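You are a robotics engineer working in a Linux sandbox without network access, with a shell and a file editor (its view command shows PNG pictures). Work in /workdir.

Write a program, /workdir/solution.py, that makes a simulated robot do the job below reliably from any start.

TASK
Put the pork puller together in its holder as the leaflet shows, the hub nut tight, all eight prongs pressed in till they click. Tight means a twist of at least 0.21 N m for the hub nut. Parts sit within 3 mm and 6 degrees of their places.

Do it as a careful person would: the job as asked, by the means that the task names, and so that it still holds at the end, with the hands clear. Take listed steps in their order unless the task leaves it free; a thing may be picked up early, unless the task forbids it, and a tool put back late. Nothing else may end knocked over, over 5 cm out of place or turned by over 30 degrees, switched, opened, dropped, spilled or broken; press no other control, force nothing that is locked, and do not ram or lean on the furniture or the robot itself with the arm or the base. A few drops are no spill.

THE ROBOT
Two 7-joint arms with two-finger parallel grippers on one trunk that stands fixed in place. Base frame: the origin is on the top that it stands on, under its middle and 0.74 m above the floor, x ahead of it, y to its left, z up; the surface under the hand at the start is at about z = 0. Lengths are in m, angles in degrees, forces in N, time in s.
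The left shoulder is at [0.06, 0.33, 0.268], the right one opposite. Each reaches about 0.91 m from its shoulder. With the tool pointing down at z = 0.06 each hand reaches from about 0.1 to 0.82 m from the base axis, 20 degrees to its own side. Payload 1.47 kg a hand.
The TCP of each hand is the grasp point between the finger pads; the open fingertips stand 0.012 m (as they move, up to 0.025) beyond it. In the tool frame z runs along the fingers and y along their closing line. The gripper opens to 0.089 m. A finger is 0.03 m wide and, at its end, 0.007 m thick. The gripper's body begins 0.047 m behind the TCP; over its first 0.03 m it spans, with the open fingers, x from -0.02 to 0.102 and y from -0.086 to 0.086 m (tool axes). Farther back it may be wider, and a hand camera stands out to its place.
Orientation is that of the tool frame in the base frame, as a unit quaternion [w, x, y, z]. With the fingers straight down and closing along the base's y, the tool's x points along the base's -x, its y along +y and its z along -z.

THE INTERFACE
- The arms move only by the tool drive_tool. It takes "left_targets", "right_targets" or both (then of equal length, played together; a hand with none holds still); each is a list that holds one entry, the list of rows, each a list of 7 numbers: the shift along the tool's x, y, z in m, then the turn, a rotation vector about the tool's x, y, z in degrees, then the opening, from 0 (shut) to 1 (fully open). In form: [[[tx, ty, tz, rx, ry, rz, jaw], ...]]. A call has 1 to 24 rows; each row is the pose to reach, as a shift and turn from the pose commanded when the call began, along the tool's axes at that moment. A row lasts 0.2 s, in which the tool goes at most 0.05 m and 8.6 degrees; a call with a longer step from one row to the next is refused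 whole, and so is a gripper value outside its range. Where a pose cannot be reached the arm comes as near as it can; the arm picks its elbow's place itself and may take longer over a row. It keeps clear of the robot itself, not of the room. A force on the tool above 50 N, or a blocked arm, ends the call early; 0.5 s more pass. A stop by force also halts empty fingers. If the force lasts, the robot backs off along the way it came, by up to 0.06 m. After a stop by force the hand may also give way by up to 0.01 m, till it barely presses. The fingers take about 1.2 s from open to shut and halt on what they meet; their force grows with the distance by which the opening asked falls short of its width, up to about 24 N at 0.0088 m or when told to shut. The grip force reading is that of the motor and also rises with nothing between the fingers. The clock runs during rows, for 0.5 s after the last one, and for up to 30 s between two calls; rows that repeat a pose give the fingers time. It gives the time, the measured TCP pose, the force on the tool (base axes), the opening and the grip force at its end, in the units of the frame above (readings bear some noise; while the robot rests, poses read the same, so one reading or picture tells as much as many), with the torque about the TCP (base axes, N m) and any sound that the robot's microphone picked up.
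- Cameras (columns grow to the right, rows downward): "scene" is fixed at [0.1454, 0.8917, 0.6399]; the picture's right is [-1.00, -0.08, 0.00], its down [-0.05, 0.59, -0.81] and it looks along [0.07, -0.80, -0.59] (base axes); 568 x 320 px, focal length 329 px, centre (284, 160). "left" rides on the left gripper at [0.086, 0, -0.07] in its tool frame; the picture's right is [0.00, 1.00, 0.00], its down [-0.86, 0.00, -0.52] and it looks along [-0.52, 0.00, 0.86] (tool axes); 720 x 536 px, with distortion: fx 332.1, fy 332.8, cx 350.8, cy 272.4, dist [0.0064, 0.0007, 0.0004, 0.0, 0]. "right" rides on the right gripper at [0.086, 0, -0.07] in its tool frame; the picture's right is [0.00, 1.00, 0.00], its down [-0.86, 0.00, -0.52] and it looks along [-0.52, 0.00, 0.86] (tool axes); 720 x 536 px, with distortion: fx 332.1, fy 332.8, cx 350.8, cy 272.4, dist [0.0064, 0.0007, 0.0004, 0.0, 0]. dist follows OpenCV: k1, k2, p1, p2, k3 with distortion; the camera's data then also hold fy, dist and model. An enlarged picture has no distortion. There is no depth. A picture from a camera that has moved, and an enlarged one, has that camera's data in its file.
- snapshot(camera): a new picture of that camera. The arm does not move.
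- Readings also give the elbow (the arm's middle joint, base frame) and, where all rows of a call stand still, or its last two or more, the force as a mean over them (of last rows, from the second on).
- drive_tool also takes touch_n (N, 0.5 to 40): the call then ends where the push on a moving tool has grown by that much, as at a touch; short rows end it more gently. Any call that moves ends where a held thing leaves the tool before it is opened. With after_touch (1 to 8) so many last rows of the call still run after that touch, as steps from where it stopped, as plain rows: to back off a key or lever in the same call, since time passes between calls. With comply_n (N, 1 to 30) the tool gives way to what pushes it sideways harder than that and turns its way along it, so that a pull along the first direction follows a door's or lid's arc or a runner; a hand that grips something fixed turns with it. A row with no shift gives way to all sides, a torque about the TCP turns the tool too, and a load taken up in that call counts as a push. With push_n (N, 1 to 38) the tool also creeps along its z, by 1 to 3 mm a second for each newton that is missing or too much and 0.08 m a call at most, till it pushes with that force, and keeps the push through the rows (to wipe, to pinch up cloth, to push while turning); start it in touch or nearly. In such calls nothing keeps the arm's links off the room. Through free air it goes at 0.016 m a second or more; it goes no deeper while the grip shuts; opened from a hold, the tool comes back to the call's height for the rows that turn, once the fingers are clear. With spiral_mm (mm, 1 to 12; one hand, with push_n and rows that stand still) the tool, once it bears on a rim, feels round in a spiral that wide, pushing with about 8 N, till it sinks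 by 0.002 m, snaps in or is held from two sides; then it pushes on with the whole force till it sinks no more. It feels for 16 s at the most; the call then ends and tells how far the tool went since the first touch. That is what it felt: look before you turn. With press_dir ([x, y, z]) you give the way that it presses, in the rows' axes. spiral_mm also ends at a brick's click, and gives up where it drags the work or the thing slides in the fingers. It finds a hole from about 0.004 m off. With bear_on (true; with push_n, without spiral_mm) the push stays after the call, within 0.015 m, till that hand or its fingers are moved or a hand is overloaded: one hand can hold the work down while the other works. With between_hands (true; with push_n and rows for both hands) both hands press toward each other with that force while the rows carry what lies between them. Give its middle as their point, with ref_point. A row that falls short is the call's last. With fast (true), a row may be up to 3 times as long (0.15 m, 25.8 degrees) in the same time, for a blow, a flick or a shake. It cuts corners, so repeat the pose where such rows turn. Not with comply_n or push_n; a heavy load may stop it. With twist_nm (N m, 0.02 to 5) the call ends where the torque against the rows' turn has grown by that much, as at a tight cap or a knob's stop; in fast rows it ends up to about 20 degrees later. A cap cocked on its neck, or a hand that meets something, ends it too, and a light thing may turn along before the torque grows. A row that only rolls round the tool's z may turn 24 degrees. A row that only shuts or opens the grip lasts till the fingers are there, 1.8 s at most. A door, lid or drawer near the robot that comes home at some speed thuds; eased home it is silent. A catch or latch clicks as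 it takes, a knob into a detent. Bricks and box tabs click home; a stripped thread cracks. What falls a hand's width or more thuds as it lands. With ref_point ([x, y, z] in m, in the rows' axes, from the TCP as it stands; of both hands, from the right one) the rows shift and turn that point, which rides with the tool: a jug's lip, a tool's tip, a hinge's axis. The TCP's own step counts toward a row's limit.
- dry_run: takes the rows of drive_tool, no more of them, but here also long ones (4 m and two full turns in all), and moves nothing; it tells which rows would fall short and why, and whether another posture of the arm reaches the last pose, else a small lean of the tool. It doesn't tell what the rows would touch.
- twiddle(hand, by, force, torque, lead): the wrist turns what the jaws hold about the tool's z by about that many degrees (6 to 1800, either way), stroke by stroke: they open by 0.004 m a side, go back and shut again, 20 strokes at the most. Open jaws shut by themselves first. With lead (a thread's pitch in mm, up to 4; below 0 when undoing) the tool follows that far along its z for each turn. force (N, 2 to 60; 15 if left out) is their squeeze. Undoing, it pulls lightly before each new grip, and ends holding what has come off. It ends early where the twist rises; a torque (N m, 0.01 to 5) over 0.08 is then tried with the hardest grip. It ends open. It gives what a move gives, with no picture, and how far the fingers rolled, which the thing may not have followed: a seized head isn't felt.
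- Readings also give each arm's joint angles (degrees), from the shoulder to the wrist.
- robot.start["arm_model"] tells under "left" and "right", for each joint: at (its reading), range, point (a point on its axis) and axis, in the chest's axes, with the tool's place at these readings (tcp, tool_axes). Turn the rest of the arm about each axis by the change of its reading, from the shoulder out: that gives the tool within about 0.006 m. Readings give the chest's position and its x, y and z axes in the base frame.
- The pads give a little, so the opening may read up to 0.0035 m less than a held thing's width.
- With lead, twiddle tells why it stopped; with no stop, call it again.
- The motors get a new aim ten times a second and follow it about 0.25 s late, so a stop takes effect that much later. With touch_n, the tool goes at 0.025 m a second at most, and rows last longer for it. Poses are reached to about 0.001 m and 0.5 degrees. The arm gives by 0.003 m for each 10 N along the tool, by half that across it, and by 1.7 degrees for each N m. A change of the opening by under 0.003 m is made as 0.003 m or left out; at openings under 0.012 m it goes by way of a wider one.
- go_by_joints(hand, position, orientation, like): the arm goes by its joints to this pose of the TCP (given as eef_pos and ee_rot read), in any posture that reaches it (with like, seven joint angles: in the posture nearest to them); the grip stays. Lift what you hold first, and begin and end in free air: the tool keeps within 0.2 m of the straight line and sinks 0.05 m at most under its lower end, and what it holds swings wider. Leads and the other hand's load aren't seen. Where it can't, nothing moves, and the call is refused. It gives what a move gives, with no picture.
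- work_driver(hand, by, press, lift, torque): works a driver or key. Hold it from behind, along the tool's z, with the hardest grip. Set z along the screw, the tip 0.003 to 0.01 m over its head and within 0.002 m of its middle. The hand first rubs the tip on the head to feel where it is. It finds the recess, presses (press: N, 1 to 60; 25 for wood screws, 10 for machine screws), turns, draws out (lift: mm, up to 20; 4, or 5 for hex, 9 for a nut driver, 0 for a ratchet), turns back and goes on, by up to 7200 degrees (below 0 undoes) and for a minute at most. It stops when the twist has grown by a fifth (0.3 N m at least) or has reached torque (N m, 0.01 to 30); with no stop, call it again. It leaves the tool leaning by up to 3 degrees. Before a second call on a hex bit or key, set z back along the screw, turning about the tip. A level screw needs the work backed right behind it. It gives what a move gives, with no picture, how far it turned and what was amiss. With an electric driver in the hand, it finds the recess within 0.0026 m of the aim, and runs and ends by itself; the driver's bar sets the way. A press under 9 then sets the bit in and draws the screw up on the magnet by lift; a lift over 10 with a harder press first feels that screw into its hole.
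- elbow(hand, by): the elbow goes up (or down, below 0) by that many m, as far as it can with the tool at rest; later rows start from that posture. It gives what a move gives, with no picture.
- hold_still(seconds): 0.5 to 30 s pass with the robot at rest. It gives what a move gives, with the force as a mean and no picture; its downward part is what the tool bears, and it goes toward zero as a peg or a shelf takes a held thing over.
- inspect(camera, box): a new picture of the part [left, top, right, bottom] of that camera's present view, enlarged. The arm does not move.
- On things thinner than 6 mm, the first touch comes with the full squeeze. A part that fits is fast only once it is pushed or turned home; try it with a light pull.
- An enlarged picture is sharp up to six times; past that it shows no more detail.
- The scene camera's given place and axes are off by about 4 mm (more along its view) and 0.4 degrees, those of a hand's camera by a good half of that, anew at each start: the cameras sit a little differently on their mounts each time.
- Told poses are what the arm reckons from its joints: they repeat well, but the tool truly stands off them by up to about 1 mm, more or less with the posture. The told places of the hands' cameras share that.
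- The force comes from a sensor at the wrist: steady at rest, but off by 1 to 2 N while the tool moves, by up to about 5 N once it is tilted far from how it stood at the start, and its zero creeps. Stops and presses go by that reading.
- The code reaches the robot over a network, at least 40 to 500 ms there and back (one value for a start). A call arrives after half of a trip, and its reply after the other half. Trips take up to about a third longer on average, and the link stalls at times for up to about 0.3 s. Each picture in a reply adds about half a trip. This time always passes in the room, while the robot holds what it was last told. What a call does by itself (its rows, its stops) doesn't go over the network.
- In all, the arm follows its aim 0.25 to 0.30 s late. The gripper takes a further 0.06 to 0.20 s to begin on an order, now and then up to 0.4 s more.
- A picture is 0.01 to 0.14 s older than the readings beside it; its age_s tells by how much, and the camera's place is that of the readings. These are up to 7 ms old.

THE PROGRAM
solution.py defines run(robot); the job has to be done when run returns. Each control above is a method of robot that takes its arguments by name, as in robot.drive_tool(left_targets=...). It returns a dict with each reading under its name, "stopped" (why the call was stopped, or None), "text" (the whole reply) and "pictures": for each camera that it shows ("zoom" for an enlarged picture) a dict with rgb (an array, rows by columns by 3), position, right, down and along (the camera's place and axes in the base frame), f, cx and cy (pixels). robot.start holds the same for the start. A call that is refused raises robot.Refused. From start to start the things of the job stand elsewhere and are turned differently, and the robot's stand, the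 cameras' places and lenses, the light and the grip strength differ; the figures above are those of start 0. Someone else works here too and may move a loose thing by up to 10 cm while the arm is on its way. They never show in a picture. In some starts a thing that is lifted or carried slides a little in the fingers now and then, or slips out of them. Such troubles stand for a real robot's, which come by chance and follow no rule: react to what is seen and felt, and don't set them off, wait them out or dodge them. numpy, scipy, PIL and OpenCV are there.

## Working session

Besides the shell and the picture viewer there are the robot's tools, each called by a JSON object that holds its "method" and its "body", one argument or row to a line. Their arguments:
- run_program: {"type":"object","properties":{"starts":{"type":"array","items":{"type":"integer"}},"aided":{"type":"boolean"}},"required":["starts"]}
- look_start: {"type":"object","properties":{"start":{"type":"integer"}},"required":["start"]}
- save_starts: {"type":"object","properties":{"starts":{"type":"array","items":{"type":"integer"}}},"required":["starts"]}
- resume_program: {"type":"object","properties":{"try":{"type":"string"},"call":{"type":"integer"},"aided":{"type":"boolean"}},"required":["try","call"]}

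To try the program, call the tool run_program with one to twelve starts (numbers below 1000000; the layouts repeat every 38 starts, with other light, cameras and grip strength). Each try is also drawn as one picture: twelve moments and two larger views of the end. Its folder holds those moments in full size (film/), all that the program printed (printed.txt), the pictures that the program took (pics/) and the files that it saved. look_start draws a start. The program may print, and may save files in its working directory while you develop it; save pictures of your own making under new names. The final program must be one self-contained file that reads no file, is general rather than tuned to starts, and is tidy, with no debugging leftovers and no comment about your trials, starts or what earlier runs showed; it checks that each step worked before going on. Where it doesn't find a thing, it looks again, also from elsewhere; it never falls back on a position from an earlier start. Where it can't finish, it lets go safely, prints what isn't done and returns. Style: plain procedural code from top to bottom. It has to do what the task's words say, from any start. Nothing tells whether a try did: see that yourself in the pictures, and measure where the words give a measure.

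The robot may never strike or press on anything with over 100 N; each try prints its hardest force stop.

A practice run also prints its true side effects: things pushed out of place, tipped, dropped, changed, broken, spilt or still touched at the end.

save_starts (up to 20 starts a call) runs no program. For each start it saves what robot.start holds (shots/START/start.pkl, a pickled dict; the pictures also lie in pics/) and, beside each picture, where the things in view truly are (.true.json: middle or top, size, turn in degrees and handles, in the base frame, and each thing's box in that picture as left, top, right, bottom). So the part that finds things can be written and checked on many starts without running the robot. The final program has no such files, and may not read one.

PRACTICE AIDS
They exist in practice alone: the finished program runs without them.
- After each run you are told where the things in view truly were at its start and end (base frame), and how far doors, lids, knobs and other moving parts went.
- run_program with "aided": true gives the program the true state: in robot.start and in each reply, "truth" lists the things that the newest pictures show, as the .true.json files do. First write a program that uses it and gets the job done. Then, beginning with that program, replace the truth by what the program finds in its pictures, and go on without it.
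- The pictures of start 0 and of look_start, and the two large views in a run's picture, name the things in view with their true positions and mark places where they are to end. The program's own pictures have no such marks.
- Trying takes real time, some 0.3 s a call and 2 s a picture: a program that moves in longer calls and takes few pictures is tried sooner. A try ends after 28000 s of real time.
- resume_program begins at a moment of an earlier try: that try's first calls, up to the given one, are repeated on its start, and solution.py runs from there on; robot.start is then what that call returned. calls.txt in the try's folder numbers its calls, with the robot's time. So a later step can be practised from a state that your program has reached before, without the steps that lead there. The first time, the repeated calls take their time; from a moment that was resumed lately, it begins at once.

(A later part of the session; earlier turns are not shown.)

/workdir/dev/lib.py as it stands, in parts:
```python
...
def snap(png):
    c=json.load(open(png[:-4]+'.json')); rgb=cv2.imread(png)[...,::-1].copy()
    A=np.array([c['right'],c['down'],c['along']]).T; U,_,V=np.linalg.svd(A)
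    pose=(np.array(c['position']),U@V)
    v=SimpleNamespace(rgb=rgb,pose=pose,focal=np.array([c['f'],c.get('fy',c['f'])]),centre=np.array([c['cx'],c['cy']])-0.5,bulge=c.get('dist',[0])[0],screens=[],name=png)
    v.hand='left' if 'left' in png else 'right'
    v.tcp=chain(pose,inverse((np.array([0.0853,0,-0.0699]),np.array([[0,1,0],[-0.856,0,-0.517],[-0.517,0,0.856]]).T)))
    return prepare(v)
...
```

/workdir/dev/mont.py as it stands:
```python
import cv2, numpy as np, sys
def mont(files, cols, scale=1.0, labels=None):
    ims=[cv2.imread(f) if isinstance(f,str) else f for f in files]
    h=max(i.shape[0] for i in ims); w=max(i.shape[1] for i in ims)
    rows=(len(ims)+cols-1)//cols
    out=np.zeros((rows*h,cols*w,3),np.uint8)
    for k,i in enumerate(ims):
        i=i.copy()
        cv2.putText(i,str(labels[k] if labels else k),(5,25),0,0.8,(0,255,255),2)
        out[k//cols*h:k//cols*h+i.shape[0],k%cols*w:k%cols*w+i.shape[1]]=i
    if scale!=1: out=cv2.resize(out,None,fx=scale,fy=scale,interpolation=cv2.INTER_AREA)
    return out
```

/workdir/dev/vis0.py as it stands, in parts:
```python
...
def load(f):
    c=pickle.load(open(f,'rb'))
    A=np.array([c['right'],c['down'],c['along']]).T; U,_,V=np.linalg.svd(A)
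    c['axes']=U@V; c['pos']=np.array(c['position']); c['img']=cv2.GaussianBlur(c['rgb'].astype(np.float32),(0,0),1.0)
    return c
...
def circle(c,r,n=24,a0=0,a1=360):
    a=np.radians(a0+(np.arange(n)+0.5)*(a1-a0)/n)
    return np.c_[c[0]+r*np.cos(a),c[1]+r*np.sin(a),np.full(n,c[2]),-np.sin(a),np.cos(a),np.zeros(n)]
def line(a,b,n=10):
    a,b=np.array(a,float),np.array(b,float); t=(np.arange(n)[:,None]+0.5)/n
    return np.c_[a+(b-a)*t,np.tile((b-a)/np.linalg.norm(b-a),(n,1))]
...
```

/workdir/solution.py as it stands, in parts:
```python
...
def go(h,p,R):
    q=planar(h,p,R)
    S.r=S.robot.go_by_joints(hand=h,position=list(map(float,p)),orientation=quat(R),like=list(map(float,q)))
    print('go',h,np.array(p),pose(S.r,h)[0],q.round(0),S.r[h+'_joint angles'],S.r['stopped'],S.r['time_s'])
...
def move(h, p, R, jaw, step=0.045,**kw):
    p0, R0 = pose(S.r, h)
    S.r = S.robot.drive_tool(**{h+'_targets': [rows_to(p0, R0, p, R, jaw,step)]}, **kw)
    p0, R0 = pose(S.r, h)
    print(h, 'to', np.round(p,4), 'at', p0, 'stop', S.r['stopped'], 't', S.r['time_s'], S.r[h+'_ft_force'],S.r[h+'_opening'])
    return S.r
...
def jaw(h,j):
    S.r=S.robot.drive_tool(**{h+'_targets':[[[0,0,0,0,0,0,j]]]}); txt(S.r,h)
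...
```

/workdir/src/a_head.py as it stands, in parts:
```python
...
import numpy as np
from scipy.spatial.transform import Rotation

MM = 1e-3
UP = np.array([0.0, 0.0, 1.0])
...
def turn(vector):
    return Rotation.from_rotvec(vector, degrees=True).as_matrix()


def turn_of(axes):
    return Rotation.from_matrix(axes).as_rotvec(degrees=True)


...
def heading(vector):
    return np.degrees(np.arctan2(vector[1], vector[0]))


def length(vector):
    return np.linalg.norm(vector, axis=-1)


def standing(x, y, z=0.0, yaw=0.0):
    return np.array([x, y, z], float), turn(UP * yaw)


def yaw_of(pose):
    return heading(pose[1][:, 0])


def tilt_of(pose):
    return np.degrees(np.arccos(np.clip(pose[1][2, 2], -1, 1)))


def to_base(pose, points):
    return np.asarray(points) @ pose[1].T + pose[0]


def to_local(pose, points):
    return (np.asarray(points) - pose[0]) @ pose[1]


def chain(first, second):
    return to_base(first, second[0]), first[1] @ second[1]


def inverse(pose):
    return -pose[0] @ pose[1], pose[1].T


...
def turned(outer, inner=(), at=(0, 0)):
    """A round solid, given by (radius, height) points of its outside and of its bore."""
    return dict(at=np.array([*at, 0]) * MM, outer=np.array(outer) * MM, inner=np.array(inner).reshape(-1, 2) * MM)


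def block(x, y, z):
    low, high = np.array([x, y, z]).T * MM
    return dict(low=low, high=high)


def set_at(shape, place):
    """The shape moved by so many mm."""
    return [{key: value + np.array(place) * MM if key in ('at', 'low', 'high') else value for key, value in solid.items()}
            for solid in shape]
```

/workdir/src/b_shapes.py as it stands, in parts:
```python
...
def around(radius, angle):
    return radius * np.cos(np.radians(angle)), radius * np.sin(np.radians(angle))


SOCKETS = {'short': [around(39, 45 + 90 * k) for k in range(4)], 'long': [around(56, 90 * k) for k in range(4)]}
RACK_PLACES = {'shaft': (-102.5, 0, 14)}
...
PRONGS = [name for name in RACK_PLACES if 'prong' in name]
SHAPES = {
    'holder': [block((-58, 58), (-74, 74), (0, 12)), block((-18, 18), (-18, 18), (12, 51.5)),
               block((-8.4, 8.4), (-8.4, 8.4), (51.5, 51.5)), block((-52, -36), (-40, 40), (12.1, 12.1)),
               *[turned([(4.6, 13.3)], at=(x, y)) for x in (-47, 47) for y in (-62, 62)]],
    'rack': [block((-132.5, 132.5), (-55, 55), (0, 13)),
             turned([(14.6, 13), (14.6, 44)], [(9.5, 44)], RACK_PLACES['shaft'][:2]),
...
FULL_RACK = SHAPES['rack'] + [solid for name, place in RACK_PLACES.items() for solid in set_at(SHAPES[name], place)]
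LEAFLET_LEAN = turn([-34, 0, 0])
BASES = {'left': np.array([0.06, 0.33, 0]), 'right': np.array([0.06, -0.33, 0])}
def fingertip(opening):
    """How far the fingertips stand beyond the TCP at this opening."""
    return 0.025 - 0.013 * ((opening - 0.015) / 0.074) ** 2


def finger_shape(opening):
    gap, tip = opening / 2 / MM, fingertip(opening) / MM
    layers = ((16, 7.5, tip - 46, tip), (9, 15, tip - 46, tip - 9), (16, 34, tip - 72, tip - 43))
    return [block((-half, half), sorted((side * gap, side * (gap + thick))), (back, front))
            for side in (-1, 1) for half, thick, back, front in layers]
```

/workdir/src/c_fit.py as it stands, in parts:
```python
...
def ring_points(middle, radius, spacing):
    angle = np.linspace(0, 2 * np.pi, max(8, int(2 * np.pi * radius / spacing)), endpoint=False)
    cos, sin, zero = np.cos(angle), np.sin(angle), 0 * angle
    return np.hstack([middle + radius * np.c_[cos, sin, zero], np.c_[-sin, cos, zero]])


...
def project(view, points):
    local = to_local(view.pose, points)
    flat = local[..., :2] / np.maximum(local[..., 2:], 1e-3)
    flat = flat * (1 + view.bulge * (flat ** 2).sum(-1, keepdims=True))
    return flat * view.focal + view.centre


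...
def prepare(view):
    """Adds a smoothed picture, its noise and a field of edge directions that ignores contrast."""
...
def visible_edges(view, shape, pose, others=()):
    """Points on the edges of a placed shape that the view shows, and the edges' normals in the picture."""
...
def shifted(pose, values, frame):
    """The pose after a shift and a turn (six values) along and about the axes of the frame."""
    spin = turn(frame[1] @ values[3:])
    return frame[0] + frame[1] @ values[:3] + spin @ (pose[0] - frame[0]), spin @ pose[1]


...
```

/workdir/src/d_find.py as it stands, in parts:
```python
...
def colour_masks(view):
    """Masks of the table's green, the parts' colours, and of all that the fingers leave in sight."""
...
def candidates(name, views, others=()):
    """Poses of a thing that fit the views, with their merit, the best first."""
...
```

View /workdir/dev/m0.png

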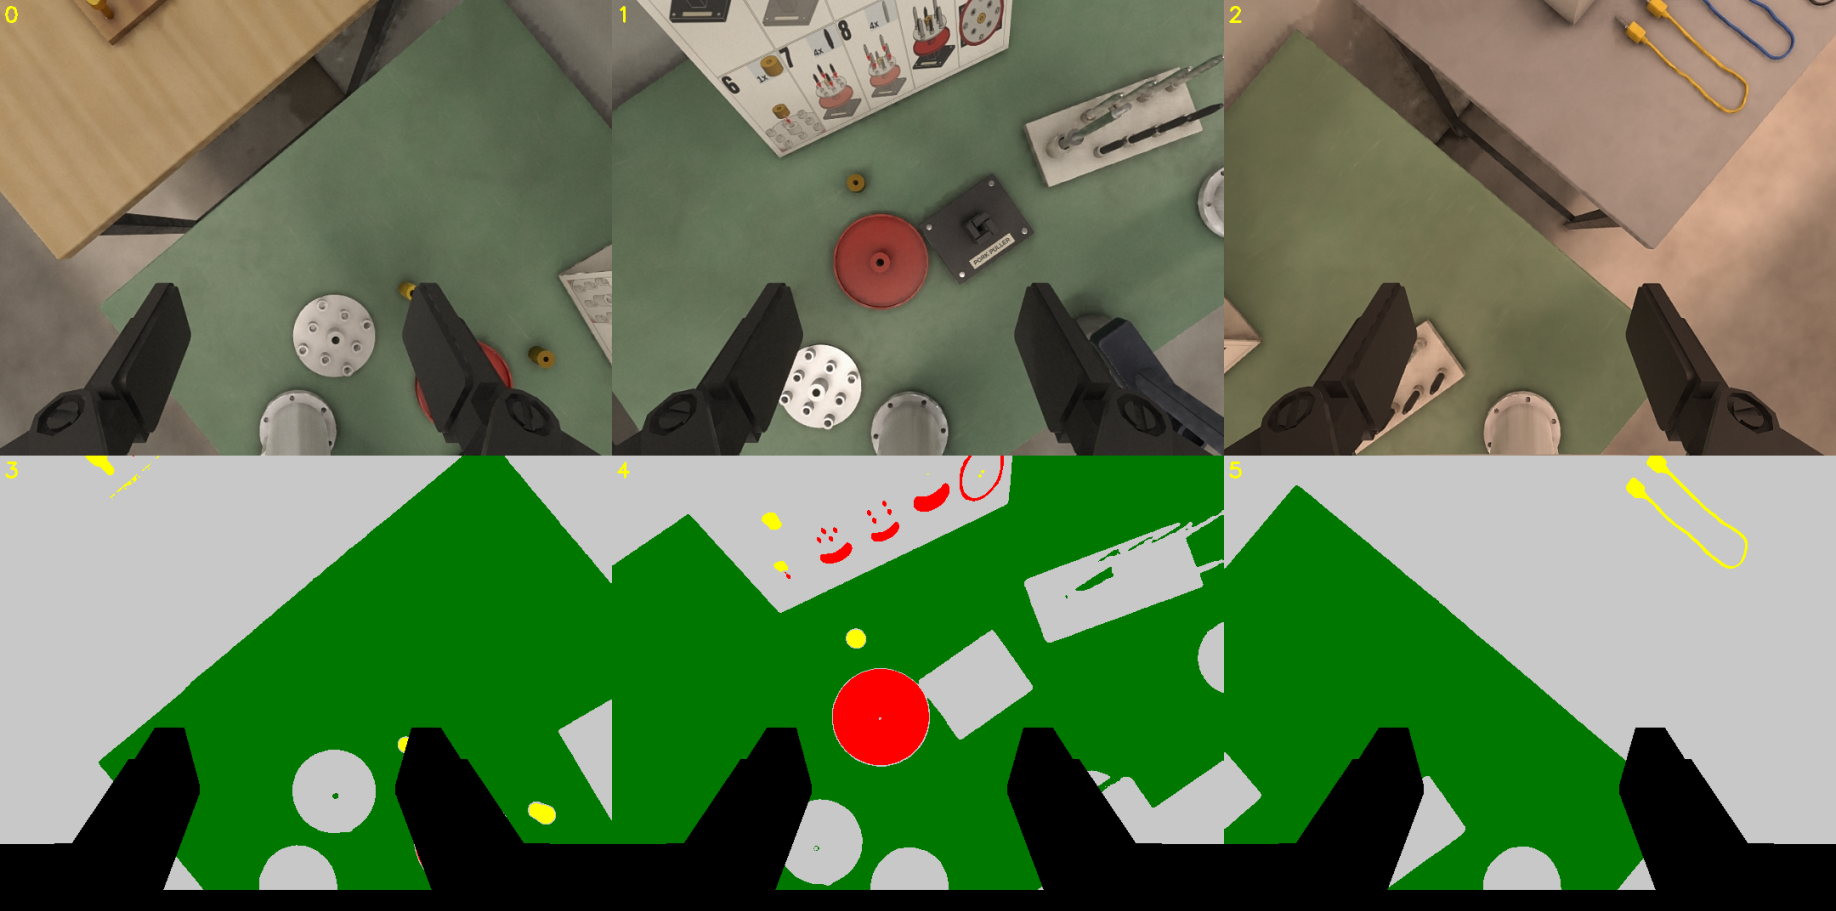

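```bash
cd /workdir; df -h . | tail -1; ls runs/010*/pics | head -8; python3 -c "
import pickle
print(pickle.load(open('runs/010_start0/v000.pkl','rb'))['keys'])
d=pickle.load(open('shots/0/start.pkl','rb')); print(list(d)); print({k:(v if k!='rgb' else 0) for k,v in d['pictures']['left'].items()})"; grep -h "commanded" runs/00[89]*/printed.txt | cut -c1-700 | head -4; grep -h "heard" runs/00[89]*/printed.txt | cut -c1-600 | head -3; grep -h "fingers rolled" runs/00[89]*/printed.txt | cut -c1-600 | tail -2; grep -h "left the tool" runs/00[89]*/printed.txt | cut -c1-600 | head -3
cat > dev/d6.py <<'EOF'
exec(open('/workdir/dev/lib.py').read())
ims=[]
for f in ('runs/012_start50/pics/010_left.png','runs/012_start50/pics/014_right.png','runs/011_start39/pics/014_right.png'):
    v=snap(f); im=np.clip(v.rgb[...,::-1]*1.6,0,255).astype(np.uint8)
    for z in (0,0.05,0.1,0.15):
        for a,b in project(v,ring_points(UP*z,0.06,0.01)[:,:3]): cv2.circle(im,(int(a),int(b)),1,(0,255,255),-1)
    ims.append(im)
cv2.imwrite('dev/m0.png',mont(ims,3,0.85))
EOF
python3 dev/d6.py
```

```text
/dev/vda        252G  1.9G   80G   3% /
000_left.json
000_left.png
000_right.json
000_right.png
000_scene.json
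000_scene.png
008_zoom.json
008_zoom.png
['stopped', 'text', '2.18 times; it has an f, cx and cy of its own', 'truth', 'pictures']
['stopped', 'text', 'time_s', 'left_eef_pos', 'left_ee_rot', 'left_ft_force', 'left_wrist_torque', 'left_opening', 'left_grip_force', 'left_joint angles', 'left_elbow', 'right_eef_pos', 'right_ee_rot', 'right_ft_force', 'right_wrist_torque', 'right_opening', 'right_grip_force', 'right_joint angles', 'right_elbow', 'chest position', 'chest axes', 'pictures', 'arm_model']
{'position': array([0.4147, 0.0918, 0.3839]), 'right': array([-5.e-04,  1.e+00, -1.e-03]), 'down': array([0.8554, 0.001 , 0.5179]), 'along': array([ 5.179e-01, -5.000e-04, -8.554e-01]), 'f': 332.1, 'cx': 350.8, 'cy': 272.4, 'fy': 332.8, 'dist': array([0.0064, 0.0007, 0.0004, 0.    , 0.    ]), 'model': 'radial', 'age_s': 0.038, 'rgb': 0}
right to [0.2703 0.0497 0.12  ] at [0.2698 0.0508 0.1373] stop stopped in row 2 (right hand): the force on the tool changed by as much as was asked; the commanded pose now lies on the row's line, as far along as the tool got t 19.7 [-0.4, 0.3, 0.2] 0.012
   | right_eef_pos: [0.2698, 0.0508, 0.1373] ; right_ft_force: [-0.4, 0.3, 0.2] ; right_wrist_torque: [0.01, -0.01, 0.0] ; right_opening: 0.012 ; right_grip_force: 24.0 ; right joints allow a turn about the tool's z of: [200.0, -140.0] ; stopped in row 2 (right hand): the force on the tool changed by as much as was asked; the commanded pose now lies on the row's line, as far along as the tool got
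left to [0.3166 0.2095 0.2429] at [0.3172 0.2088 0.2209] stop stopped in row 5 (left hand): the held thing left the tool; the commanded pose is now the measured one t 33.3 [-0.4, -0.1, -0.5] 0.0
left to [0.2707 0.0508 0.093 ] at [0.2717 0.0505 0.1959] stop stopped in row 1 (left hand): the force on the tool changed by as much as was asked; the commanded pose now lies on the row's line, as far along as the tool got t 37.0 [0.1, -0.1, 0.3] 0.0
   | right_eef_pos: [0.2986, 0.0822, 0.1479] ; right_ft_force: [0.6, -1.2, 24.7] ; right_wrist_torque: [-0.21, -0.02, 0.06] ; right_opening: 0.0124 ; right_grip_force: 24.0 ; right joints allow a turn about the tool's z of: [160.0, -190.0] ; heard: snap
   | right_eef_pos: [0.2451, 0.0788, 0.1553] ; right_ft_force: [-0.5, 0.3, 0.2] ; right_wrist_torque: [-0.04, -0.09, -0.01] ; right_opening: 0.0268 ; right_grip_force: 0.1 ; right joints allow a turn about the tool's z of: [240.0, -100.0] ; heard: thud
   | left_eef_pos: [0.2713, 0.05, 0.1859] ; left_ft_force: [0.2, 0.4, -0.1] ; left_wrist_torque: [-0.07, 0.02, 0.0] ; left_opening: 0.0416 ; left_grip_force: 0.1 ; fingers rolled: 900.0 ; strokes: 6
   | left_eef_pos: [0.2712, 0.0502, 0.185] ; left_ft_force: [0.4, 0.4, -0.2] ; left_wrist_torque: [-0.06, 0.06, 0.0] ; left_opening: 0.042 ; left_grip_force: 0.1 ; fingers rolled: 149.0 ; strokes: 3 ; stopped: the twist at the wrist rose to the torque asked for
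left to [0.3166 0.2095 0.2429] at [0.3172 0.2088 0.2209] stop stopped in row 5 (left hand): the held thing left the tool; the commanded pose is now the measured one t 33.3 [-0.4, -0.1, -0.5] 0.0
```

View /workdir/dev/m0.png

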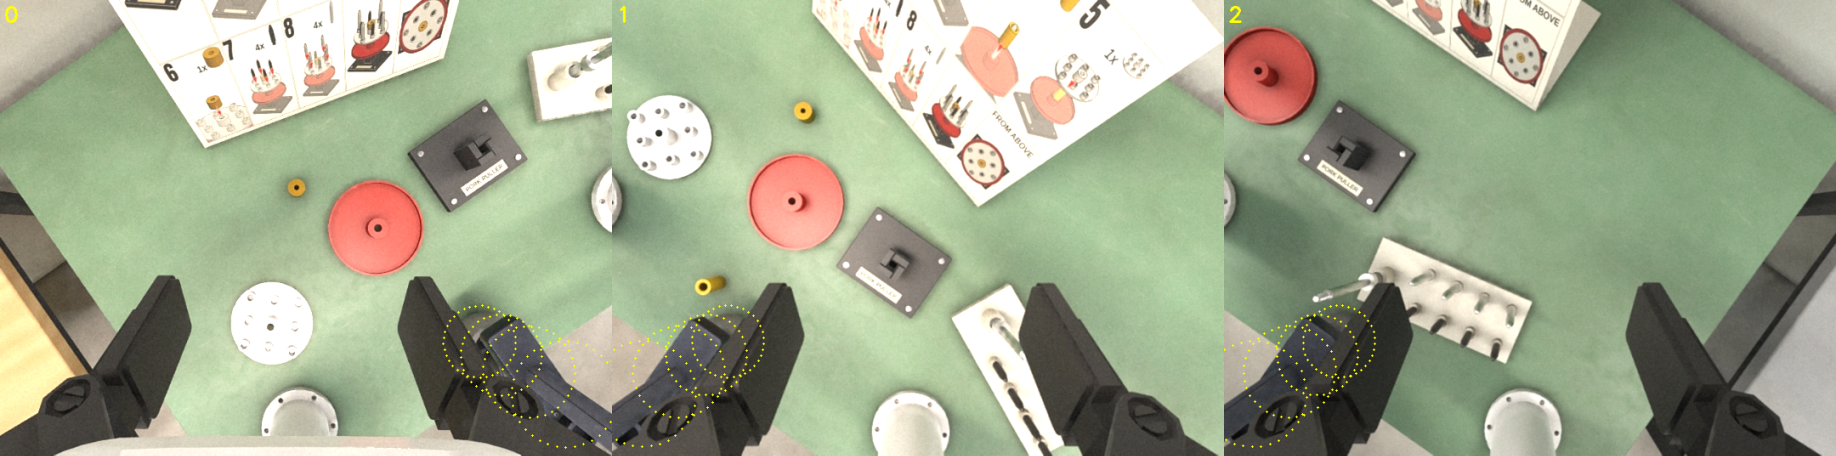

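```bash
cd /workdir; sed -i 's/turn(\[-34, 0, 0\])/turn([-33, 0, 0])/' src/b_shapes.py
cat > src/e_move.py <<'EOF'

# ---------------------------------------------------------------- the robot

job = SimpleNamespace()
FULL_OPENING = 0.0888
SHOULDER = 0.268
OUTWARD = {'left': 1, 'right': -1}
PARKED_JOINTS = [-50, -64, 0, 150, 0, 62, 0]


class Setback(Exception):
    """A step went wrong in a way that a fresh attempt may mend."""


def measured(hand):
    w, x, y, z = job.reading[hand + '_ee_rot']
    return job.reading[hand + '_eef_pos'] + job.offset[hand], Rotation.from_quat([x, y, z, w]).as_matrix()


def opening_of(hand):
    return job.reading[hand + '_opening']


def raised(pose, height):
    return pose[0] + UP * height, pose[1]


def note_reply(reply):
    job.reading = reply
    job.heard += [line for line in reply['text'].split('\n') if line.startswith('heard')]
    log_reply(reply)  #D


def drive(hand, path, **options):
    """Moves the tool along straight lines through the poses. Tells whether it came to the end."""
    stops, last = [], job.aim[hand]
    for pose in path:
        shift, spin = pose[0] - last[0], turn_of(pose[1] @ last[1].T)
        count = int(max(length(shift) / job.pace, length(spin) / 8)) + 1
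        stops += [(last[0] + shift * k / count, turn(spin * k / count) @ last[1]) for k in range(1, count + 1)]
        last = pose
    for first in range(0, len(stops), 24):
        steps = [chain(inverse(job.aim[hand]), stop) for stop in stops[first:first + 24]]
        rows = [[*shift, *turn_of(axes), job.jaw[hand]] for shift, axes in steps]
        note_reply(job.robot.drive_tool(**{hand + '_targets': [np.round(rows, 6).tolist()]}, **options))
        aim, real = stops[first + len(rows) - 1], measured(hand)
        error, twist = real[0] - aim[0], turn_of(real[1] @ aim[1].T)
        arrived = not job.reading['stopped'] and length(error) < 6 * MM
        log_drive(hand, aim, error, twist, len(rows), options)  #D
        share = 0.5 if arrived else 1
        job.aim[hand] = aim[0] + share * error, turn(share * twist) @ aim[1]
        if job.held and opening_of(hand) < GRIPS[job.held].width - 5 * MM:
            name, job.held = job.held, None
            raise Setback(f'the {name} slipped out of the fingers')
        if not arrived:
            return False
    return True


def trim(hand, pose, point):
    """Drives to the pose, and again till the tool's point that matters is well in place."""
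    for _ in range(4):
        drive(hand, [pose])
        if length((to_base(measured(hand), to_local(pose, point)) - point)[:2]) < 0.45 * MM:
            break


def set_fingers(hand, opening):
    job.jaw[hand] = min(opening / FULL_OPENING, 1)
    if abs(opening_of(hand) - opening) > 2 * MM:
        note_reply(job.robot.drive_tool(**{hand + '_targets': [[[0, 0, 0, 0, 0, 0, job.jaw[hand]]]]}))


def told_camera(picture):
    left, _, right = np.linalg.svd(np.array([picture['right'], picture['down'], picture['along']]).T)
    return np.array(picture['position']), left @ right


def make_view(hand, picture):
    position, axes = told_camera(picture)
    return prepare(SimpleNamespace(
        rgb=picture['rgb'], pose=chain((position + job.offset[hand], axes), job.mount_error[hand]),
        focal=np.array([picture['f'], picture.get('fy', picture['f'])]), bulge=picture.get('dist', [0])[0],
        centre=np.array([picture['cx'], picture['cy']]) - 0.5,
        screens=[(finger_shape(opening_of(hand)), measured(hand))]))


def wide_view(hand):
    view = make_view(hand, job.robot.snapshot(camera=hand)['pictures'][hand])
    view.masks = colour_masks(view)
    return view


def close_view(hand, points, margin):
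    """An enlarged picture of the points with a margin (m) around them."""
    first = job.robot.start['pictures'][hand]
    local = to_local(chain(measured(hand), job.camera[hand]), np.reshape(points, (-1, 3)))
    pixels = local[:, :2] / local[:, 2:] * first['f'] + [first['cx'], first['cy']]
    reach = margin / local[:, 2:] * first['f']
    size = np.array(first['rgb'].shape[1::-1])
    low, high = np.clip((pixels - reach).min(0), 0, size), np.clip((pixels + reach).max(0), 0, size)
    half = size / 2 * np.clip(((high - low) / size).max(), 1 / 6, 0.95)
    middle = np.clip((low + high) / 2, half, size - half)
    box = [int(value) for value in (*(middle - half), *(middle + half))]
    return make_view(hand, job.robot.inspect(camera=hand, box=box)['pictures']['zoom'])


# ---------------------------------------------------------------- keeping clear

ARM_BASE = [turned([(64, 0), (64, 12), (50, 12), (50, 170), (65, 170), (65, 340)])]
IDLE_ARM = [turned([(100, 170), (100, 650)])]
MAST = [turned([(62, 0), (62, 150)]), block((-250, 10), (-45, 45), (0, 700))]
HAND_BODY = [block((-20, 20), (-30, 30), (-77, -47)), block((-40, 40), (-58, 58), (-150, -77)),
             block((20, 104), (-26, 26), (-120, -47))]


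def distance(shape, points):
    """How far each point lies from the shape, with its bores filled."""
    gaps = []
    for solid in shape:
        if 'low' in solid:
            gaps.append(length(np.maximum(np.maximum(solid['low'] - points, points - solid['high']), 0)))
            continue
        local, outer = points - solid['at'], solid['outer']
        r, z = length(local[:, :2]), local[:, 2]
        gaps += [np.hypot(np.maximum(r - max(r0, r1), 0), z - np.clip(z, z0, z1))
                 for (r0, z0), (r1, z1) in zip(outer, outer[1:]) if z1 > z0]
    return np.min(gaps, axis=0)


def skin(shape, spacing):
    """Points on the outside of a shape."""
    points = []
    for solid in shape:
        if 'low' in solid:
            ticks = [np.linspace(low, high, int((high - low) / spacing) + 2)
                     for low, high in zip(solid['low'], solid['high'])]
            grid = np.stack(np.meshgrid(*ticks), -1).reshape(-1, 3)
            points.append(grid[((grid == solid['low']) | (grid == solid['high'])).any(1)])
        else:
            points += [ring_points(solid['at'] + UP * z, r, spacing)[:, :3] for r, z in solid['outer']]
    return np.vstack(points)


def hand_skin(opening):
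    return np.vstack([skin(finger_shape(opening), 9 * MM), skin(HAND_BODY, 14 * MM)])


def obstacles(hand, without=()):
    """All that the hand has to keep off: shape, pose, a radius that holds it, and the least gap to leave."""
    other = 'left' if hand == 'right' else 'right'
    origin = standing(0, 0)
    found = [(ARM_BASE, standing(*BASES[hand]), 0.36, 6 * MM), (MAST, origin, 0.8, 6 * MM),
             (ARM_BASE + IDLE_ARM, standing(*BASES[other]), 0.7, 6 * MM),
             ([block((-2000, 2000), (-2000, 2000), (-100, 0))], origin, 3, 2 * MM),
             ([block((job.wall / MM, 2000), (-2000, 2000), (0, 2000))], origin, 3, 10 * MM)]
    for name, pose in job.poses.items():
        if name == 'leaflet':
            found.append(([block((-210, 210), (0, 120), (0, 322))], pose, 0.42, 12 * MM))
        elif name not in without:
            found.append((SHAPES[name], pose, 0.17, 2 * MM))
    return found


def wrist_of(hand, pose):
    """The middle of the wrist, from the shoulder, and the arm's balls (middle and radius) next to the hand."""
    shoulder, along = BASES[hand] + UP * SHOULDER, pose[1][:, 2]
    inward = shoulder - pose[0] - along * ((shoulder - pose[0]) @ along)
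    wrist = pose[0] - 0.247 * along + 0.076 * inward / max(length(inward), 1e-6)
    span = length(wrist - shoulder)
    back = (shoulder - wrist) / span
    level = np.cross(back, UP)
    slope = np.degrees(np.arccos(np.clip((span ** 2 + 0.351 ** 2 - 0.298 ** 2) / (2 * span * 0.351), -1, 1)))
    forearm = turn(slope * level / max(length(level), 1e-6)) @ back
    balls = [pose[0] - along * k for k in (0.17, 0.21, 0.25)] + [wrist + forearm * k for k in (0, 0.06, 0.12, 0.18)]
    return span, np.array(balls)


def spare_room(hand, pose, points, things):
    """For each obstacle, the gap that is left beyond its least gap; last, the same for the arm's reach."""
    span, balls = wrist_of(hand, pose)
    cloud = np.vstack([to_base(pose, points), balls])
    radii = np.r_[np.zeros(len(points)), np.full(len(balls), 0.055)]
    room = np.full(len(things) + 1, 0.05)
    for k, (shape, place, size, least) in enumerate(things):
        near = length(cloud - place[0]) < size + radii + 0.03
        near[len(points):] &= shape is not ARM_BASE
        if near.any():
            room[k] = min((distance(shape, to_local(place, cloud[near])) - radii[near]).min() - least, 0.05)
    room[-1] = min(span - 0.15, 0.635 - span, (160 - abs(arm_terms(hand, pose)[5])) * MM, 0.05)
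    return room


def arm_terms(hand, pose):
    """The pose as bearing and radius about the arm's base, height, the tool's swing (two values) and its roll."""
    away = pose[0] - BASES[hand]
    axes = turn(-UP * heading(away)) @ pose[1] * [1, -1, -1]
    pivot = np.cross(UP, axes[:, 2])
    swing = pivot / max(length(pivot), 1e-9) * tilt_of((None, axes))
    return np.array([heading(away), length(away[:2]), away[2], *swing[:2], heading((turn(-swing) @ axes)[:, 0])])


def arm_pose(hand, terms):
    bearing, radius, height, swing_x, swing_y, roll = terms
    axes = turn(UP * bearing) @ turn([swing_x, swing_y, 0]) @ turn(UP * roll) * [1, -1, -1]
    return BASES[hand] + (*around(radius, bearing), height), axes


def route(hand, goal, height):
    """Poses that rise to the height, swing round the arm's base and come down to the goal."""
    ends = [arm_terms(hand, job.aim[hand]), arm_terms(hand, goal)]
    tops = [np.array([bearing, max(radius, min(0.1 + 0.7 * height, 0.22)) if height > z else radius, max(height, z), *rest])
            for bearing, radius, z, *rest in ends]
    corners, poses = [ends[0], *tops, ends[1]], []
    for first, second in zip(corners, corners[1:]):
        change = abs(second - first)
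        way = length([np.radians(change[0]) * max(first[1], second[1]), *change[1:3]])
        count = int(np.ceil(max(way / job.pace, (change[0] + length(change[3:])) / 8) * 1.05))
        poses += [arm_pose(hand, first + (second - first) * k / count) for k in range(1, count + 1)]
    return poses or [goal]


def travel(hand, goal):
    """Takes the hand and what it holds to the goal, as high as it takes to pass all that is in the way."""
    things, points = obstacles(hand), hand_skin(opening_of(hand))
    if job.held:
        points = np.vstack([points, to_base(job.grip, skin(SHAPES[job.held], 9 * MM))])
    ends = [(pose[0], spare_room(hand, pose, points, things)) for pose in (job.aim[hand], goal)]
    best, best_slack = None, -np.inf
    for height in np.arange(min(job.aim[hand][0][2], goal[0][2], 0.4), 0.45, 0.02):
        path, slack = route(hand, goal, height), np.inf
        for pose in path:
            need = np.min([np.minimum(room - 2 * MM + 0.1 * length(pose[0] - at), 0.02) for at, room in ends], axis=0)
            need[-1] = min(need[-1], 0)
            slack = min(slack, (spare_room(hand, pose, points, things) - need).min())
            if slack < best_slack:
                break
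        if slack > best_slack:
            best, best_slack = path, slack
        if slack >= 0:
            break
    log(f'travel {hand} to {goal[0].round(3)} top {max(p[0][2] for p in best):.3f} slack {best_slack / MM:.1f}')  #D
    if not drive(hand, best):
        raise Setback(f'the {hand} hand did not get where it was sent')


def lookout(hand, bearing):
    """A high pose with the camera looking straight down."""
    return arm_pose(hand, [bearing * OUTWARD[hand], 0.29, 0.37, 0, -31, 0])


def reset_arm(hand):
    """From high up, folds the arm into its resting posture at its own side."""
    position, axes = lookout(hand, 50)
    x, y, z, w = Rotation.from_matrix(axes).as_quat()
    note_reply(job.robot.go_by_joints(hand=hand, position=position.tolist(), orientation=[w, x, y, z], like=PARKED_JOINTS))
    job.aim[hand] = measured(hand)


def park(hand):
    if length(job.aim[hand][0] - lookout(hand, 50)[0]) > 0.02:
        travel(hand, lookout(hand, 50))
        if np.abs(np.subtract(job.reading[hand + '_joint angles'], PARKED_JOINTS)).max() > 10:
            reset_arm(hand)


def use(hand):
    """Parks the other arm, so that this one has the table to itself."""
    park('left' if hand == 'right' else 'right')

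EOF
cat > src/f_task.py <<'EOF'

# ---------------------------------------------------------------- looking around

LEAST_MERIT = 0.25


def bodies(without=()):
    return [(SHAPES[name], pose) for name, pose in job.poses.items() if name not in without]


def set_rack(pose):
    job.poses['rack'] = pose
    job.poses.update({name: chain(pose, standing(*np.array(RACK_PLACES[name]) * MM)) for name in job.racked})


def survey(bearings):
    views = []
    for hand in BASES:
        use(hand)
        set_fingers(hand, FULL_OPENING)
        for bearing in bearings:
            travel(hand, lookout(hand, bearing))
            views.append(wide_view(hand))
    return views


def find_things(names):
    """Looks the table over, again from other places if need be, and notes where the things are."""
    views = []
    for bearings in ((50, 8, -35), (75, 30, -14, -60)):
        views += survey(bearings)
        for name in [name for name in names if name not in job.poses]:
            found = candidates(name, views, bodies())
            log(f'find {name} ' + ' '.join(f'{show(p)} q{q:.2f}' for p, q in found[:2]))  #D
            if found and found[0][1] > LEAST_MERIT:
                job.poses[name] = found[0][0]
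                if name == 'rack':
                    set_rack(found[0][0])
        if all(name in job.poses for name in names):
            return views
    raise Setback('not found: ' + ', '.join(name for name in names if name not in job.poses))


def calibrate(hand):
    """Finds how the camera truly sits on the hand, from views of the holder with the wrist turned."""
    use(hand)
    holder, things, points = job.poses['holder'], obstacles(hand), hand_skin(FULL_OPENING)
    bearing, radius = arm_terms(hand, holder)[:2]
    poses = [arm_pose(hand, [bearing, min(radius, 0.57), 0.22, 0, 0, roll]) for roll in range(-140, 141, 10)]
    poses = [pose for pose in poses if spare_room(hand, pose, points, things).min() > 0.01]
    views, marks, pixels = [], [], []
    for pose in (poses[k] for k in np.linspace(0, len(poses) - 1, 4).astype(int)) if poses else ():
        travel(hand, pose)
        view = close_view(hand, holder[0], 0.085)
        seen, merit = fit([view], SHAPES['holder'], holder, [10, 10, 4, 0.5, 0.5, 3], [12, 12, 0, 0, 0, 2],
                          others=bodies(['holder']))
        if merit > 0.4:
            views.append(view)
            marks.append(to_local(seen, visible_edges(view, SHAPES['holder'], seen)[0]))
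            pixels.append(project(view, to_base(seen, marks[-1])))
    if len(views) < 3:
        raise Setback(f'the {hand} camera did not get a good look at the holder')

    def solved(values):
        return (values[:3], turn(values[3:6])), shifted(holder, [*values[6:8], 0, 0, 0, values[8]], (holder[0], np.eye(3)))

    def misfit(values):
        error, place = solved(values * spread)
        moved = [SimpleNamespace(**{**vars(view), 'pose': chain(view.pose, error)}) for view in views]
        misses = [project(view, to_base(place, mark)) - seen for view, mark, seen in zip(moved, marks, pixels)]
        return np.r_[np.vstack(misses).ravel() * 0.1, values]

    spread = np.array([2.5 * MM] * 3 + [0.3] * 3 + [10 * MM, 10 * MM, 3])
    result = least_squares(misfit, np.zeros(9))
    job.mount_error[hand], place = solved(result.x * spread)
    log(f'calibrate {hand} {(result.x * spread)[:3] / MM} {(result.x * spread)[3:6]} {show(place)} rms {10 * np.std(result.fun[:-9]):.2f}')  #D
    if job.calibrated:
        job.offset[hand] = holder[0] - place[0]
        job.aim[hand] = job.aim[hand][0] + job.offset[hand], job.aim[hand][1]
    else:
        job.poses['holder'] = place
    job.calibrated.append(hand)


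# ---------------------------------------------------------------- choosing a grip

def grip_rule(low, width, approach, release, entry, spins=range(0, 360, 15)):
    """In mm: the fingers' lowest corner over the part's foot, the part's width, the openings to come and
    to let go with, and how deep the part goes in; then the directions from which it may be gripped."""
    return SimpleNamespace(low=low * MM, width=width * MM, approach=approach * MM, release=release * MM,
                           entry=entry * MM, spins=spins)


GRIPS = {'shaft': grip_rule(96, 12, 44, 36, 35.5), 'guard': grip_rule(10, 32, 62, 52, 98),
         'sleeve': grip_rule(14, 24, 52, 42, 76), 'disc': grip_rule(7, 28, 37, 37, 40, range(45, 360, 90)),
         'nut': grip_rule(4, 28, 56, 42, 4.5),
         **{name: grip_rule(20 if 'short' in name else 30, 12, 32, 22, 10) for name in PRONGS}}
SEATS = {'shaft': 16 * MM, 'guard': 74 * MM, 'sleeve': 96 * MM, 'disc': 132 * MM, 'nut': 167.5 * MM}
STEPS = [*SEATS, *PRONGS]


def height_of(name):
    return max(solid['outer'][-1, 1] for solid in SHAPES[name] if 'outer' in solid)


def seat_of(name):
    """The pose that the part takes when it is put in its place."""
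    if name in PRONGS:
        kind, _, number = name.split()
        return chain(job.poses['disc'], standing(*np.array([*SOCKETS[kind][int(number) - 1], 5]) * MM))
    x, y, _ = job.tip if name != 'shaft' else job.poses['holder'][0]
    return standing(x, y, SEATS[name], yaw_of(job.poses['holder']))


def tool_on(name, spin, lean):
    """The tool's pose in the part's frame when it grips from that direction, leaning by so much."""
    axes = turn(UP * spin) @ turn([0, lean, 0]) * [1, -1, -1]
    pads = GRIPS[name].low + 10 * MM * np.cos(np.radians(lean)) + 16 * MM * abs(np.sin(np.radians(lean)))
    return UP * pads - axes[:, 2] * (fingertip(GRIPS[name].width) - 10 * MM), axes


def awkwardness(hand, pose, lifts, points, things):
    """How tight things are for the tool at the pose and above it; endless where it doesn't fit."""
    room = np.inf
    for lift in lifts:
        room = np.minimum(room, spare_room(hand, raised(pose, lift), points, things))
        if room.min() < 0:
            return np.inf
    return 10 * (np.maximum(1 - room / 0.025, 0) ** 2).sum() + (arm_terms(hand, pose)[5] / 90) ** 2


def choose_grip(name):
    """The hand, lean, and spins about the part at its pick-up and at its seat that leave the most room."""
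    rule, here, seat = GRIPS[name], job.poses[name], seat_of(name)
    period = 90 if name in ('shaft', 'disc') else 15
    coming, leaving, plans = hand_skin(rule.approach), hand_skin(rule.release), []
    for lean in (0, 10, 20, 30, -12):
        for hand in BASES:
            around_part = obstacles(hand, [name])
            around_seat = obstacles(hand, [name] + ([] if name in PRONGS else list(SEATS)))
            picks = {spin: awkwardness(hand, chain(here, tool_on(name, spin, lean)), (0, 0.03, 0.07), coming, around_part)
                     for spin in rule.spins}
            if min(picks.values()) == np.inf:
                continue
            puts = {spin: awkwardness(hand, chain(seat, tool_on(name, spin, lean)), (0, rule.entry + 0.03), leaving,
                                      around_seat) for spin in rule.spins}
            reach = length(here[0] - BASES[hand]) ** 2 + length(seat[0] - BASES[hand]) ** 2
            plans += [(picks[a] + puts[b] + abs(lean) / 3 + 5 * reach, hand, lean, a, b)
                      for a in picks for b in puts if (a - b) % period == 0]
    if not plans or min(plans)[0] == np.inf:
        raise Setback(f'no way to reach the {name}')
    log(f'plan {name} {min(plans)}')  #D
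    return min(plans)[1:]


# ---------------------------------------------------------------- taking a part

def spot_part(hand, name, search):
    """Measures the part where it is thought to stand, with the rack if it stands in that."""
    pose, top = job.poses[name], height_of(name)
    ends = to_base(pose, [0 * UP, top * UP])
    if name in job.racked:
        view = close_view(hand, ends, 0.03 + search * MM)
        shape = SHAPES['rack'] + [solid for part in job.racked for solid in set_at(SHAPES[part], RACK_PLACES[part])]
        ranges = [search, search, 0, 0, 0, search / 4]
        rack, merit = fit([view], shape, job.poses['rack'], ranges, ranges, (pose[0], np.eye(3)),
                          bodies(['rack', *job.racked]))
        if merit > LEAST_MERIT:
            set_rack(rack)
            _, merit = fit([view], SHAPES[name], job.poses[name], [0.3, 0.3, 0.3, 0.3, 0.3, 0], others=bodies([name]))
    else:
        view = close_view(hand, ends, max(solid['outer'][:, 0].max() for solid in SHAPES[name]) + (search + 4) * MM)
        spin = search / 2 * (name == 'disc')
        job.poses[name], merit = fit([view], SHAPES[name], pose, [search, search, 0.5, 0, 0, spin],
                                     [search, search, 0, 0, 0, spin], others=bodies([name]))
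    if merit < LEAST_MERIT:
        forget(name)
        raise Setback(f'the {name} is not where it was')


def forget(name):
    for lost in ['rack', *job.racked] if name in job.racked else [name]:
        job.poses.pop(lost, None)


def take(name, hand, lean, spin):
    """Grips the part and lifts it clear of where it stood."""
    rule, on_part = GRIPS[name], tool_on(name, spin, lean)
    above = max(height_of(name) + 0.012, 0.05) - rule.low
    set_fingers(hand, rule.approach)
    travel(hand, raised(chain(job.poses[name], on_part), above))
    spot_part(hand, name, 12)
    goal = chain(job.poses[name], on_part)
    trim(hand, raised(goal, above), job.poses[name][0] + UP * above)
    if not drive(hand, [goal], touch_n=4):
        raise Setback(f'the fingers met something on the way down to the {name}')
    spot_part(hand, name, 3)
    goal = chain(job.poses[name], on_part)
    if length(goal[0] - measured(hand)[0]) > 0.8 * MM:
        trim(hand, goal, job.poses[name][0])
    set_fingers(hand, 0)
    if abs(opening_of(hand) - rule.width) > 3.5 * MM:
        forget(name)
        raise Setback(f'the fingers did not close on the {name}')
    job.held, job.grip = name, chain(inverse(measured(hand)), job.poses.pop(name))
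    job.grip[0][1] = 0
    if name in job.racked:
        job.racked.remove(name)
    log_truth('gripped', hand, name)  #D
    drive(hand, [raised(job.aim[hand], 0.045 if name == 'shaft' else 0.03)])


# ---------------------------------------------------------------- putting a part in

def spot_held(hand, view):
    """Measures how the held part now sits in the fingers."""
    name, tool = job.held, measured(hand)
    pads = to_base(tool, UP * 0.012), tool[1]
    twist = 3 * (name == 'disc')
    pose, merit = fit([view], SHAPES[name], chain(tool, job.grip), [1.5, 0.5, 2, 0.5, 2, twist], [3, 0, 8, 0, 6, twist],
                      pads, bodies())
    log_slide(chain(tool, job.grip), pose, pads, merit)  #D
    if merit > LEAST_MERIT:
        job.grip = chain(inverse(tool), pose)


def spot_seat(hand, view, name):
    """Measures the holder, the shaft's tip or the disc anew, whichever is to take the part."""
    held = [(SHAPES[name], chain(measured(hand), job.grip))]
    base = 'holder' if name == 'shaft' else 'disc' if name in PRONGS else 'shaft'
    frame = (seat_of(name)[0] + UP * GRIPS[name].entry, np.eye(3))
    spread = [1.5, 1.5, 0.7, 0, 0, 0.2] if base == 'holder' else [1.5, 1.5, 0.7, 0.3, 0.3, 1.5 * (base == 'disc')]
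    pose, merit = fit([view], SHAPES[base], job.poses[base], spread, [3, 3, 0, 0, 0, 0], frame, bodies([base]) + held)
    if merit > LEAST_MERIT:
        job.poses[base] = pose
        if base == 'shaft':
            job.tip = to_base(pose, UP * height_of('shaft'))


def put(name, hand, spin):
    """Sets the held part in its place, turned by the spin, and lets go."""
    rule = GRIPS[name]
    short = 24 * MM if name == 'guard' else 0

    def tool_at(height):
        return chain(chain(seat_of(name), standing(0, 0, height, spin)), inverse(job.grip))

    def depth():
        return rule.entry - to_local(seat_of(name), chain(measured(hand), job.grip)[0])[2]

    travel(hand, tool_at(rule.entry + 0.03))
    for _ in range(3):
        part = chain(measured(hand), job.grip)
        mouth = seat_of(name)[0] + UP * rule.entry
        if name in ('guard', 'disc'):
            spot_held(hand, close_view(hand, part[0], 0.08))
        else:
            view = close_view(hand, [part[0] + UP * height_of(name), mouth], 0.025)
            spot_held(hand, view)
            spot_seat(hand, view, name)
        log_truth('above', hand, name)  #D
        trim(hand, tool_at(rule.entry + 4 * MM), mouth)
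        drive(hand, [tool_at(short - 2 * MM * (short == 0))], touch_n=4)
        log(f'   depth {depth() / MM:.1f} of {rule.entry / MM:.1f}')  #D
        if depth() > max(rule.entry - short - 6 * MM, 2.5 * MM):
            break
        drive(hand, [tool_at(rule.entry + 0.03)])
    else:
        raise Setback(f'the {name} does not go in')
    job.held, job.poses[name] = None, chain(seat_of(name), standing(0, 0, 0, spin))
    set_fingers(hand, rule.release)
    drive(hand, [raised(job.aim[hand], max(height_of(name), 0 if name in PRONGS else rule.entry - short) - rule.low + 0.012)])


def check_seat(name, hand):
    """Measures the placed part; returns how far it stands above its seat."""
    pose = job.poses[name]
    ends = to_base(pose, [0 * UP, height_of(name) * UP])
    view = close_view(hand, ends, 0.08 if name in ('guard', 'disc') else 0.03)
    spin = 3 * (name == 'disc')
    seen, merit = fit([view], SHAPES[name], pose, [0.5, 0.5, 3, 0.5, 0.5, spin], [0, 0, 8, 0, 0, spin], others=bodies([name]))
    log_truth('placed', hand, name)  #D
    return seen[0][2] - pose[0][2]


def tighten(hand):
    nut = job.poses['nut']
    things, points = obstacles(hand, STEPS), hand_skin(0.042)
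    pose = chain(nut, tool_on('nut', 0, 0))
    terms = arm_terms(hand, pose)
    pose = arm_pose(hand, [*terms[:5], 0])
    travel(hand, raised(pose, 0.025))
    trim(hand, raised(pose, 0.025), nut[0] + 0.025 * UP)
    drive(hand, [pose], touch_n=4)
    for _ in range(6):
        note_reply(job.robot.twiddle(hand=hand, by=1800, force=15, torque=0.3, lead=1.25))
        job.aim[hand] = measured(hand)
        log('   twiddle ' + job.reading['text'].split('fingers rolled')[-1].replace('\n', ' ') + show(measured(hand)))  #D
        if 'rose to the torque' in job.reading['text']:
            break
    job.jaw[hand] = opening_of(hand) / FULL_OPENING
    drive(hand, [raised(job.aim[hand], 0.035)])
    job.poses['nut'] = raised(nut, 156 * MM - nut[0][2])
    check_seat('nut', hand)
    check_seat('disc', hand)


def press(name, hand):
    pose = job.poses[name]
    tool = measured(hand)
    set_fingers(hand, 0)
    top = to_base(pose, UP * height_of(name))
    goal = top - tool[1] @ [0, 0.004, 0.025], tool[1]
    trim(hand, raised(goal, 0.008), top + 0.008 * UP)
    drive(hand, [raised(goal, -0.001)], touch_n=3)
    job.heard = []
    for force in (8, 14, 20, 26, 32):
        note_reply(job.robot.drive_tool(**{hand + '_targets': [[[0, 0, 0, 0, 0, 0, 0]] * 5]}, push_n=force))
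        log(f'   press {force} {(measured(hand)[0] - goal[0]) / MM} {job.reading[hand + "_ft_force"]} {job.heard}')  #D
        if job.heard:
            break
    job.aim[hand] = raised(measured(hand), -0.65 * MM * force)
    drive(hand, [raised(goal, 0.012)])
    check_seat(name, hand)


def fit_part(name):
    if name not in job.poses:
        find_things(['rack' if name in job.racked else name])
    hand, lean, pick_spin, put_spin = choose_grip(name)
    use(hand)
    job.hand = hand
    take(name, hand, lean, pick_spin)
    put(name, hand, put_spin - pick_spin)
    check_seat(name, hand)
    if name == 'shaft':
        job.tip = to_base(job.poses['shaft'], UP * height_of('shaft'))
    if name == 'nut':
        tighten(hand)
    if name in PRONGS:
        press(name, hand)


def run(robot):
    job.robot, job.reading, job.heard, job.pace, job.wall = robot, robot.start, [], 0.04, 0.72
    job.poses, job.racked, job.calibrated, job.held, job.hand = {}, list(RACK_PLACES), [], None, None
    job.offset = {hand: np.zeros(3) for hand in BASES}
    job.mount_error = {hand: standing(0, 0) for hand in BASES}
    job.jaw = {hand: 1 for hand in BASES}
    job.aim = {hand: measured(hand) for hand in BASES}
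    job.camera = {hand: chain(inverse(measured(hand)), told_camera(robot.start['pictures'][hand])) for hand in BASES}
    for hand in BASES:
        drive(hand, [raised(job.aim[hand], 0.38 - job.aim[hand][0][2])])
    for hand in BASES:
        reset_arm(hand)
    find_things(['leaflet', 'holder', 'rack', 'guard', 'disc', 'sleeve', 'nut'])
    calibrate('right')
    calibrate('left')
    for name in STEPS:
        for attempt in range(3):
            try:
                fit_part(name)
                break
            except Setback as trouble:
                print(trouble)
                if job.held:
                    return
                drive(job.hand, [raised(job.aim[job.hand], 0.06)])
        else:
            return
    for hand in BASES:
        park(hand)
EOF
sed -i 's/^from scipy.spatial.transform import Rotation/from scipy.optimize import least_squares\nfrom scipy.spatial.transform import Rotation/' src/a_head.py
cat > dev/hooks.py <<'EOF'


# ==== development only
import pickle, time, os
np.set_printoptions(precision=2, suppress=True, linewidth=170)
DBG = SimpleNamespace(n=0, f=open('log.txt', 'w'), truth=[], pics=0)
TNAME = dict(shaft='drive shaft', guard='splash guard', sleeve='spacer sleeve', disc='prong disc', nut='hub nut')
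def log(s):
    DBG.f.write(f"[{job.reading['time_s']:.0f}] {s}\n"); DBG.f.flush()
def show(p): return f"({p[0][0]*1e3:.1f} {p[0][1]*1e3:.1f} {p[0][2]*1e3:.1f} y{yaw_of(p):.1f} t{tilt_of(p):.1f})"
def log_reply(r):
    for l in r['text'].split('\n'):
        if l.startswith(('heard', 'stopped')) and 'as much as was asked' not in l: log('   ! ' + l[:200])
def log_drive(hand, aim, error, twist, n, options):
    r = job.reading
    log(f"      . {hand[0]} n{n} {show(measured(hand))} err {error*1e3} {twist} F{np.array(r[hand+'_ft_force'])} o{opening_of(hand)*1e3:.1f} J{np.array(r[hand+'_joint angles']).astype(int)} {'STOP' if r['stopped'] else ''}")
def log_slide(old, new, frame, merit):
    d = (to_base(new, to_local(old, frame[0])) - frame[0]) @ frame[1]
    log(f"   slide {d*1e3} {turn_of(new[1] @ old[1].T) @ frame[1]} q{merit:.2f}")
def log_truth(tag, hand, name):
    mine = chain(measured(hand), job.grip) if job.held else job.poses[name]
    c = to_base(mine, UP * height_of(name) / 2)
    T = [t for t in DBG.truth if t['name'] == TNAME.get(name, name[:-2])]
    if T:
        t = min(T, key=lambda t: length(c - t['centre']))
        log(f"   truth {tag} {name}: mine-true {(c - t['centre'])*1e3} yaw {yaw_of(mine):.1f}/{t['yaw']} tilt {tilt_of(mine):.1f}/{t['tilt']}")
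_make_view, _fit, _run = make_view, fit, run
def make_view(hand, picture):
    v = _make_view(hand, picture); DBG.pics += 1; v.index = DBG.pics
    cv2.imwrite(f'view{v.index:03d}.png', v.rgb[..., ::-1])
    pickle.dump({k: getattr(v, k) for k in ('pose', 'focal', 'bulge', 'centre', 'screens')}, open(f'view{v.index:03d}.pkl', 'wb'))
    return v
def fit(views, shape, pose, spread, search=None, frame=None, others=()):
    p, q = _fit(views, shape, pose, spread, search, frame, others)
    if not hasattr(views[0], 'masks'):
        name = next((k for k, s in SHAPES.items() if s is shape), 'rack+'); DBG.n += 1
        log(f"   fit#{DBG.n} v{views[0].index} {name} {show(p)} moved {(p[0]-pose[0])*1e3} q{q:.2f}")
        pickle.dump(dict(view=views[0].index, name=name, args=(shape, pose, spread, search, frame, others), result=(p, q)), open(f'fit{DBG.n:03d}.pkl', 'wb'))
    return p, q
class Spy:
    def __init__(s, r): s.r = r; s.start = r.start; s.Refused = r.Refused
    def __getattr__(s, k):
        def call(**kw):
            out = getattr(s.r, k)(**kw)
            if k in ('inspect', 'snapshot') and out.get('truth'):
                t = out['truth']; DBG.truth = t['things'] if isinstance(t, dict) else t
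            return out
        return call
def run(robot):
    t = time.time()
    try: _run(Spy(robot))
    finally: log(f'end real {time.time()-t:.0f}s cpu {time.process_time():.0f}s')
EOF
cat > dev/build.sh <<'EOF'
cd /workdir
if [ "$1" = final ]; then cat src/*.py | grep -v '#D$' > solution.py; else cat src/*.py dev/hooks.py > solution.py; fi
python3 -c "import ast;ast.parse(open('solution.py').read())"
EOF
sh dev/build.sh; wc solution.py
```

```text
 1162  6865 54232 solution.py
```

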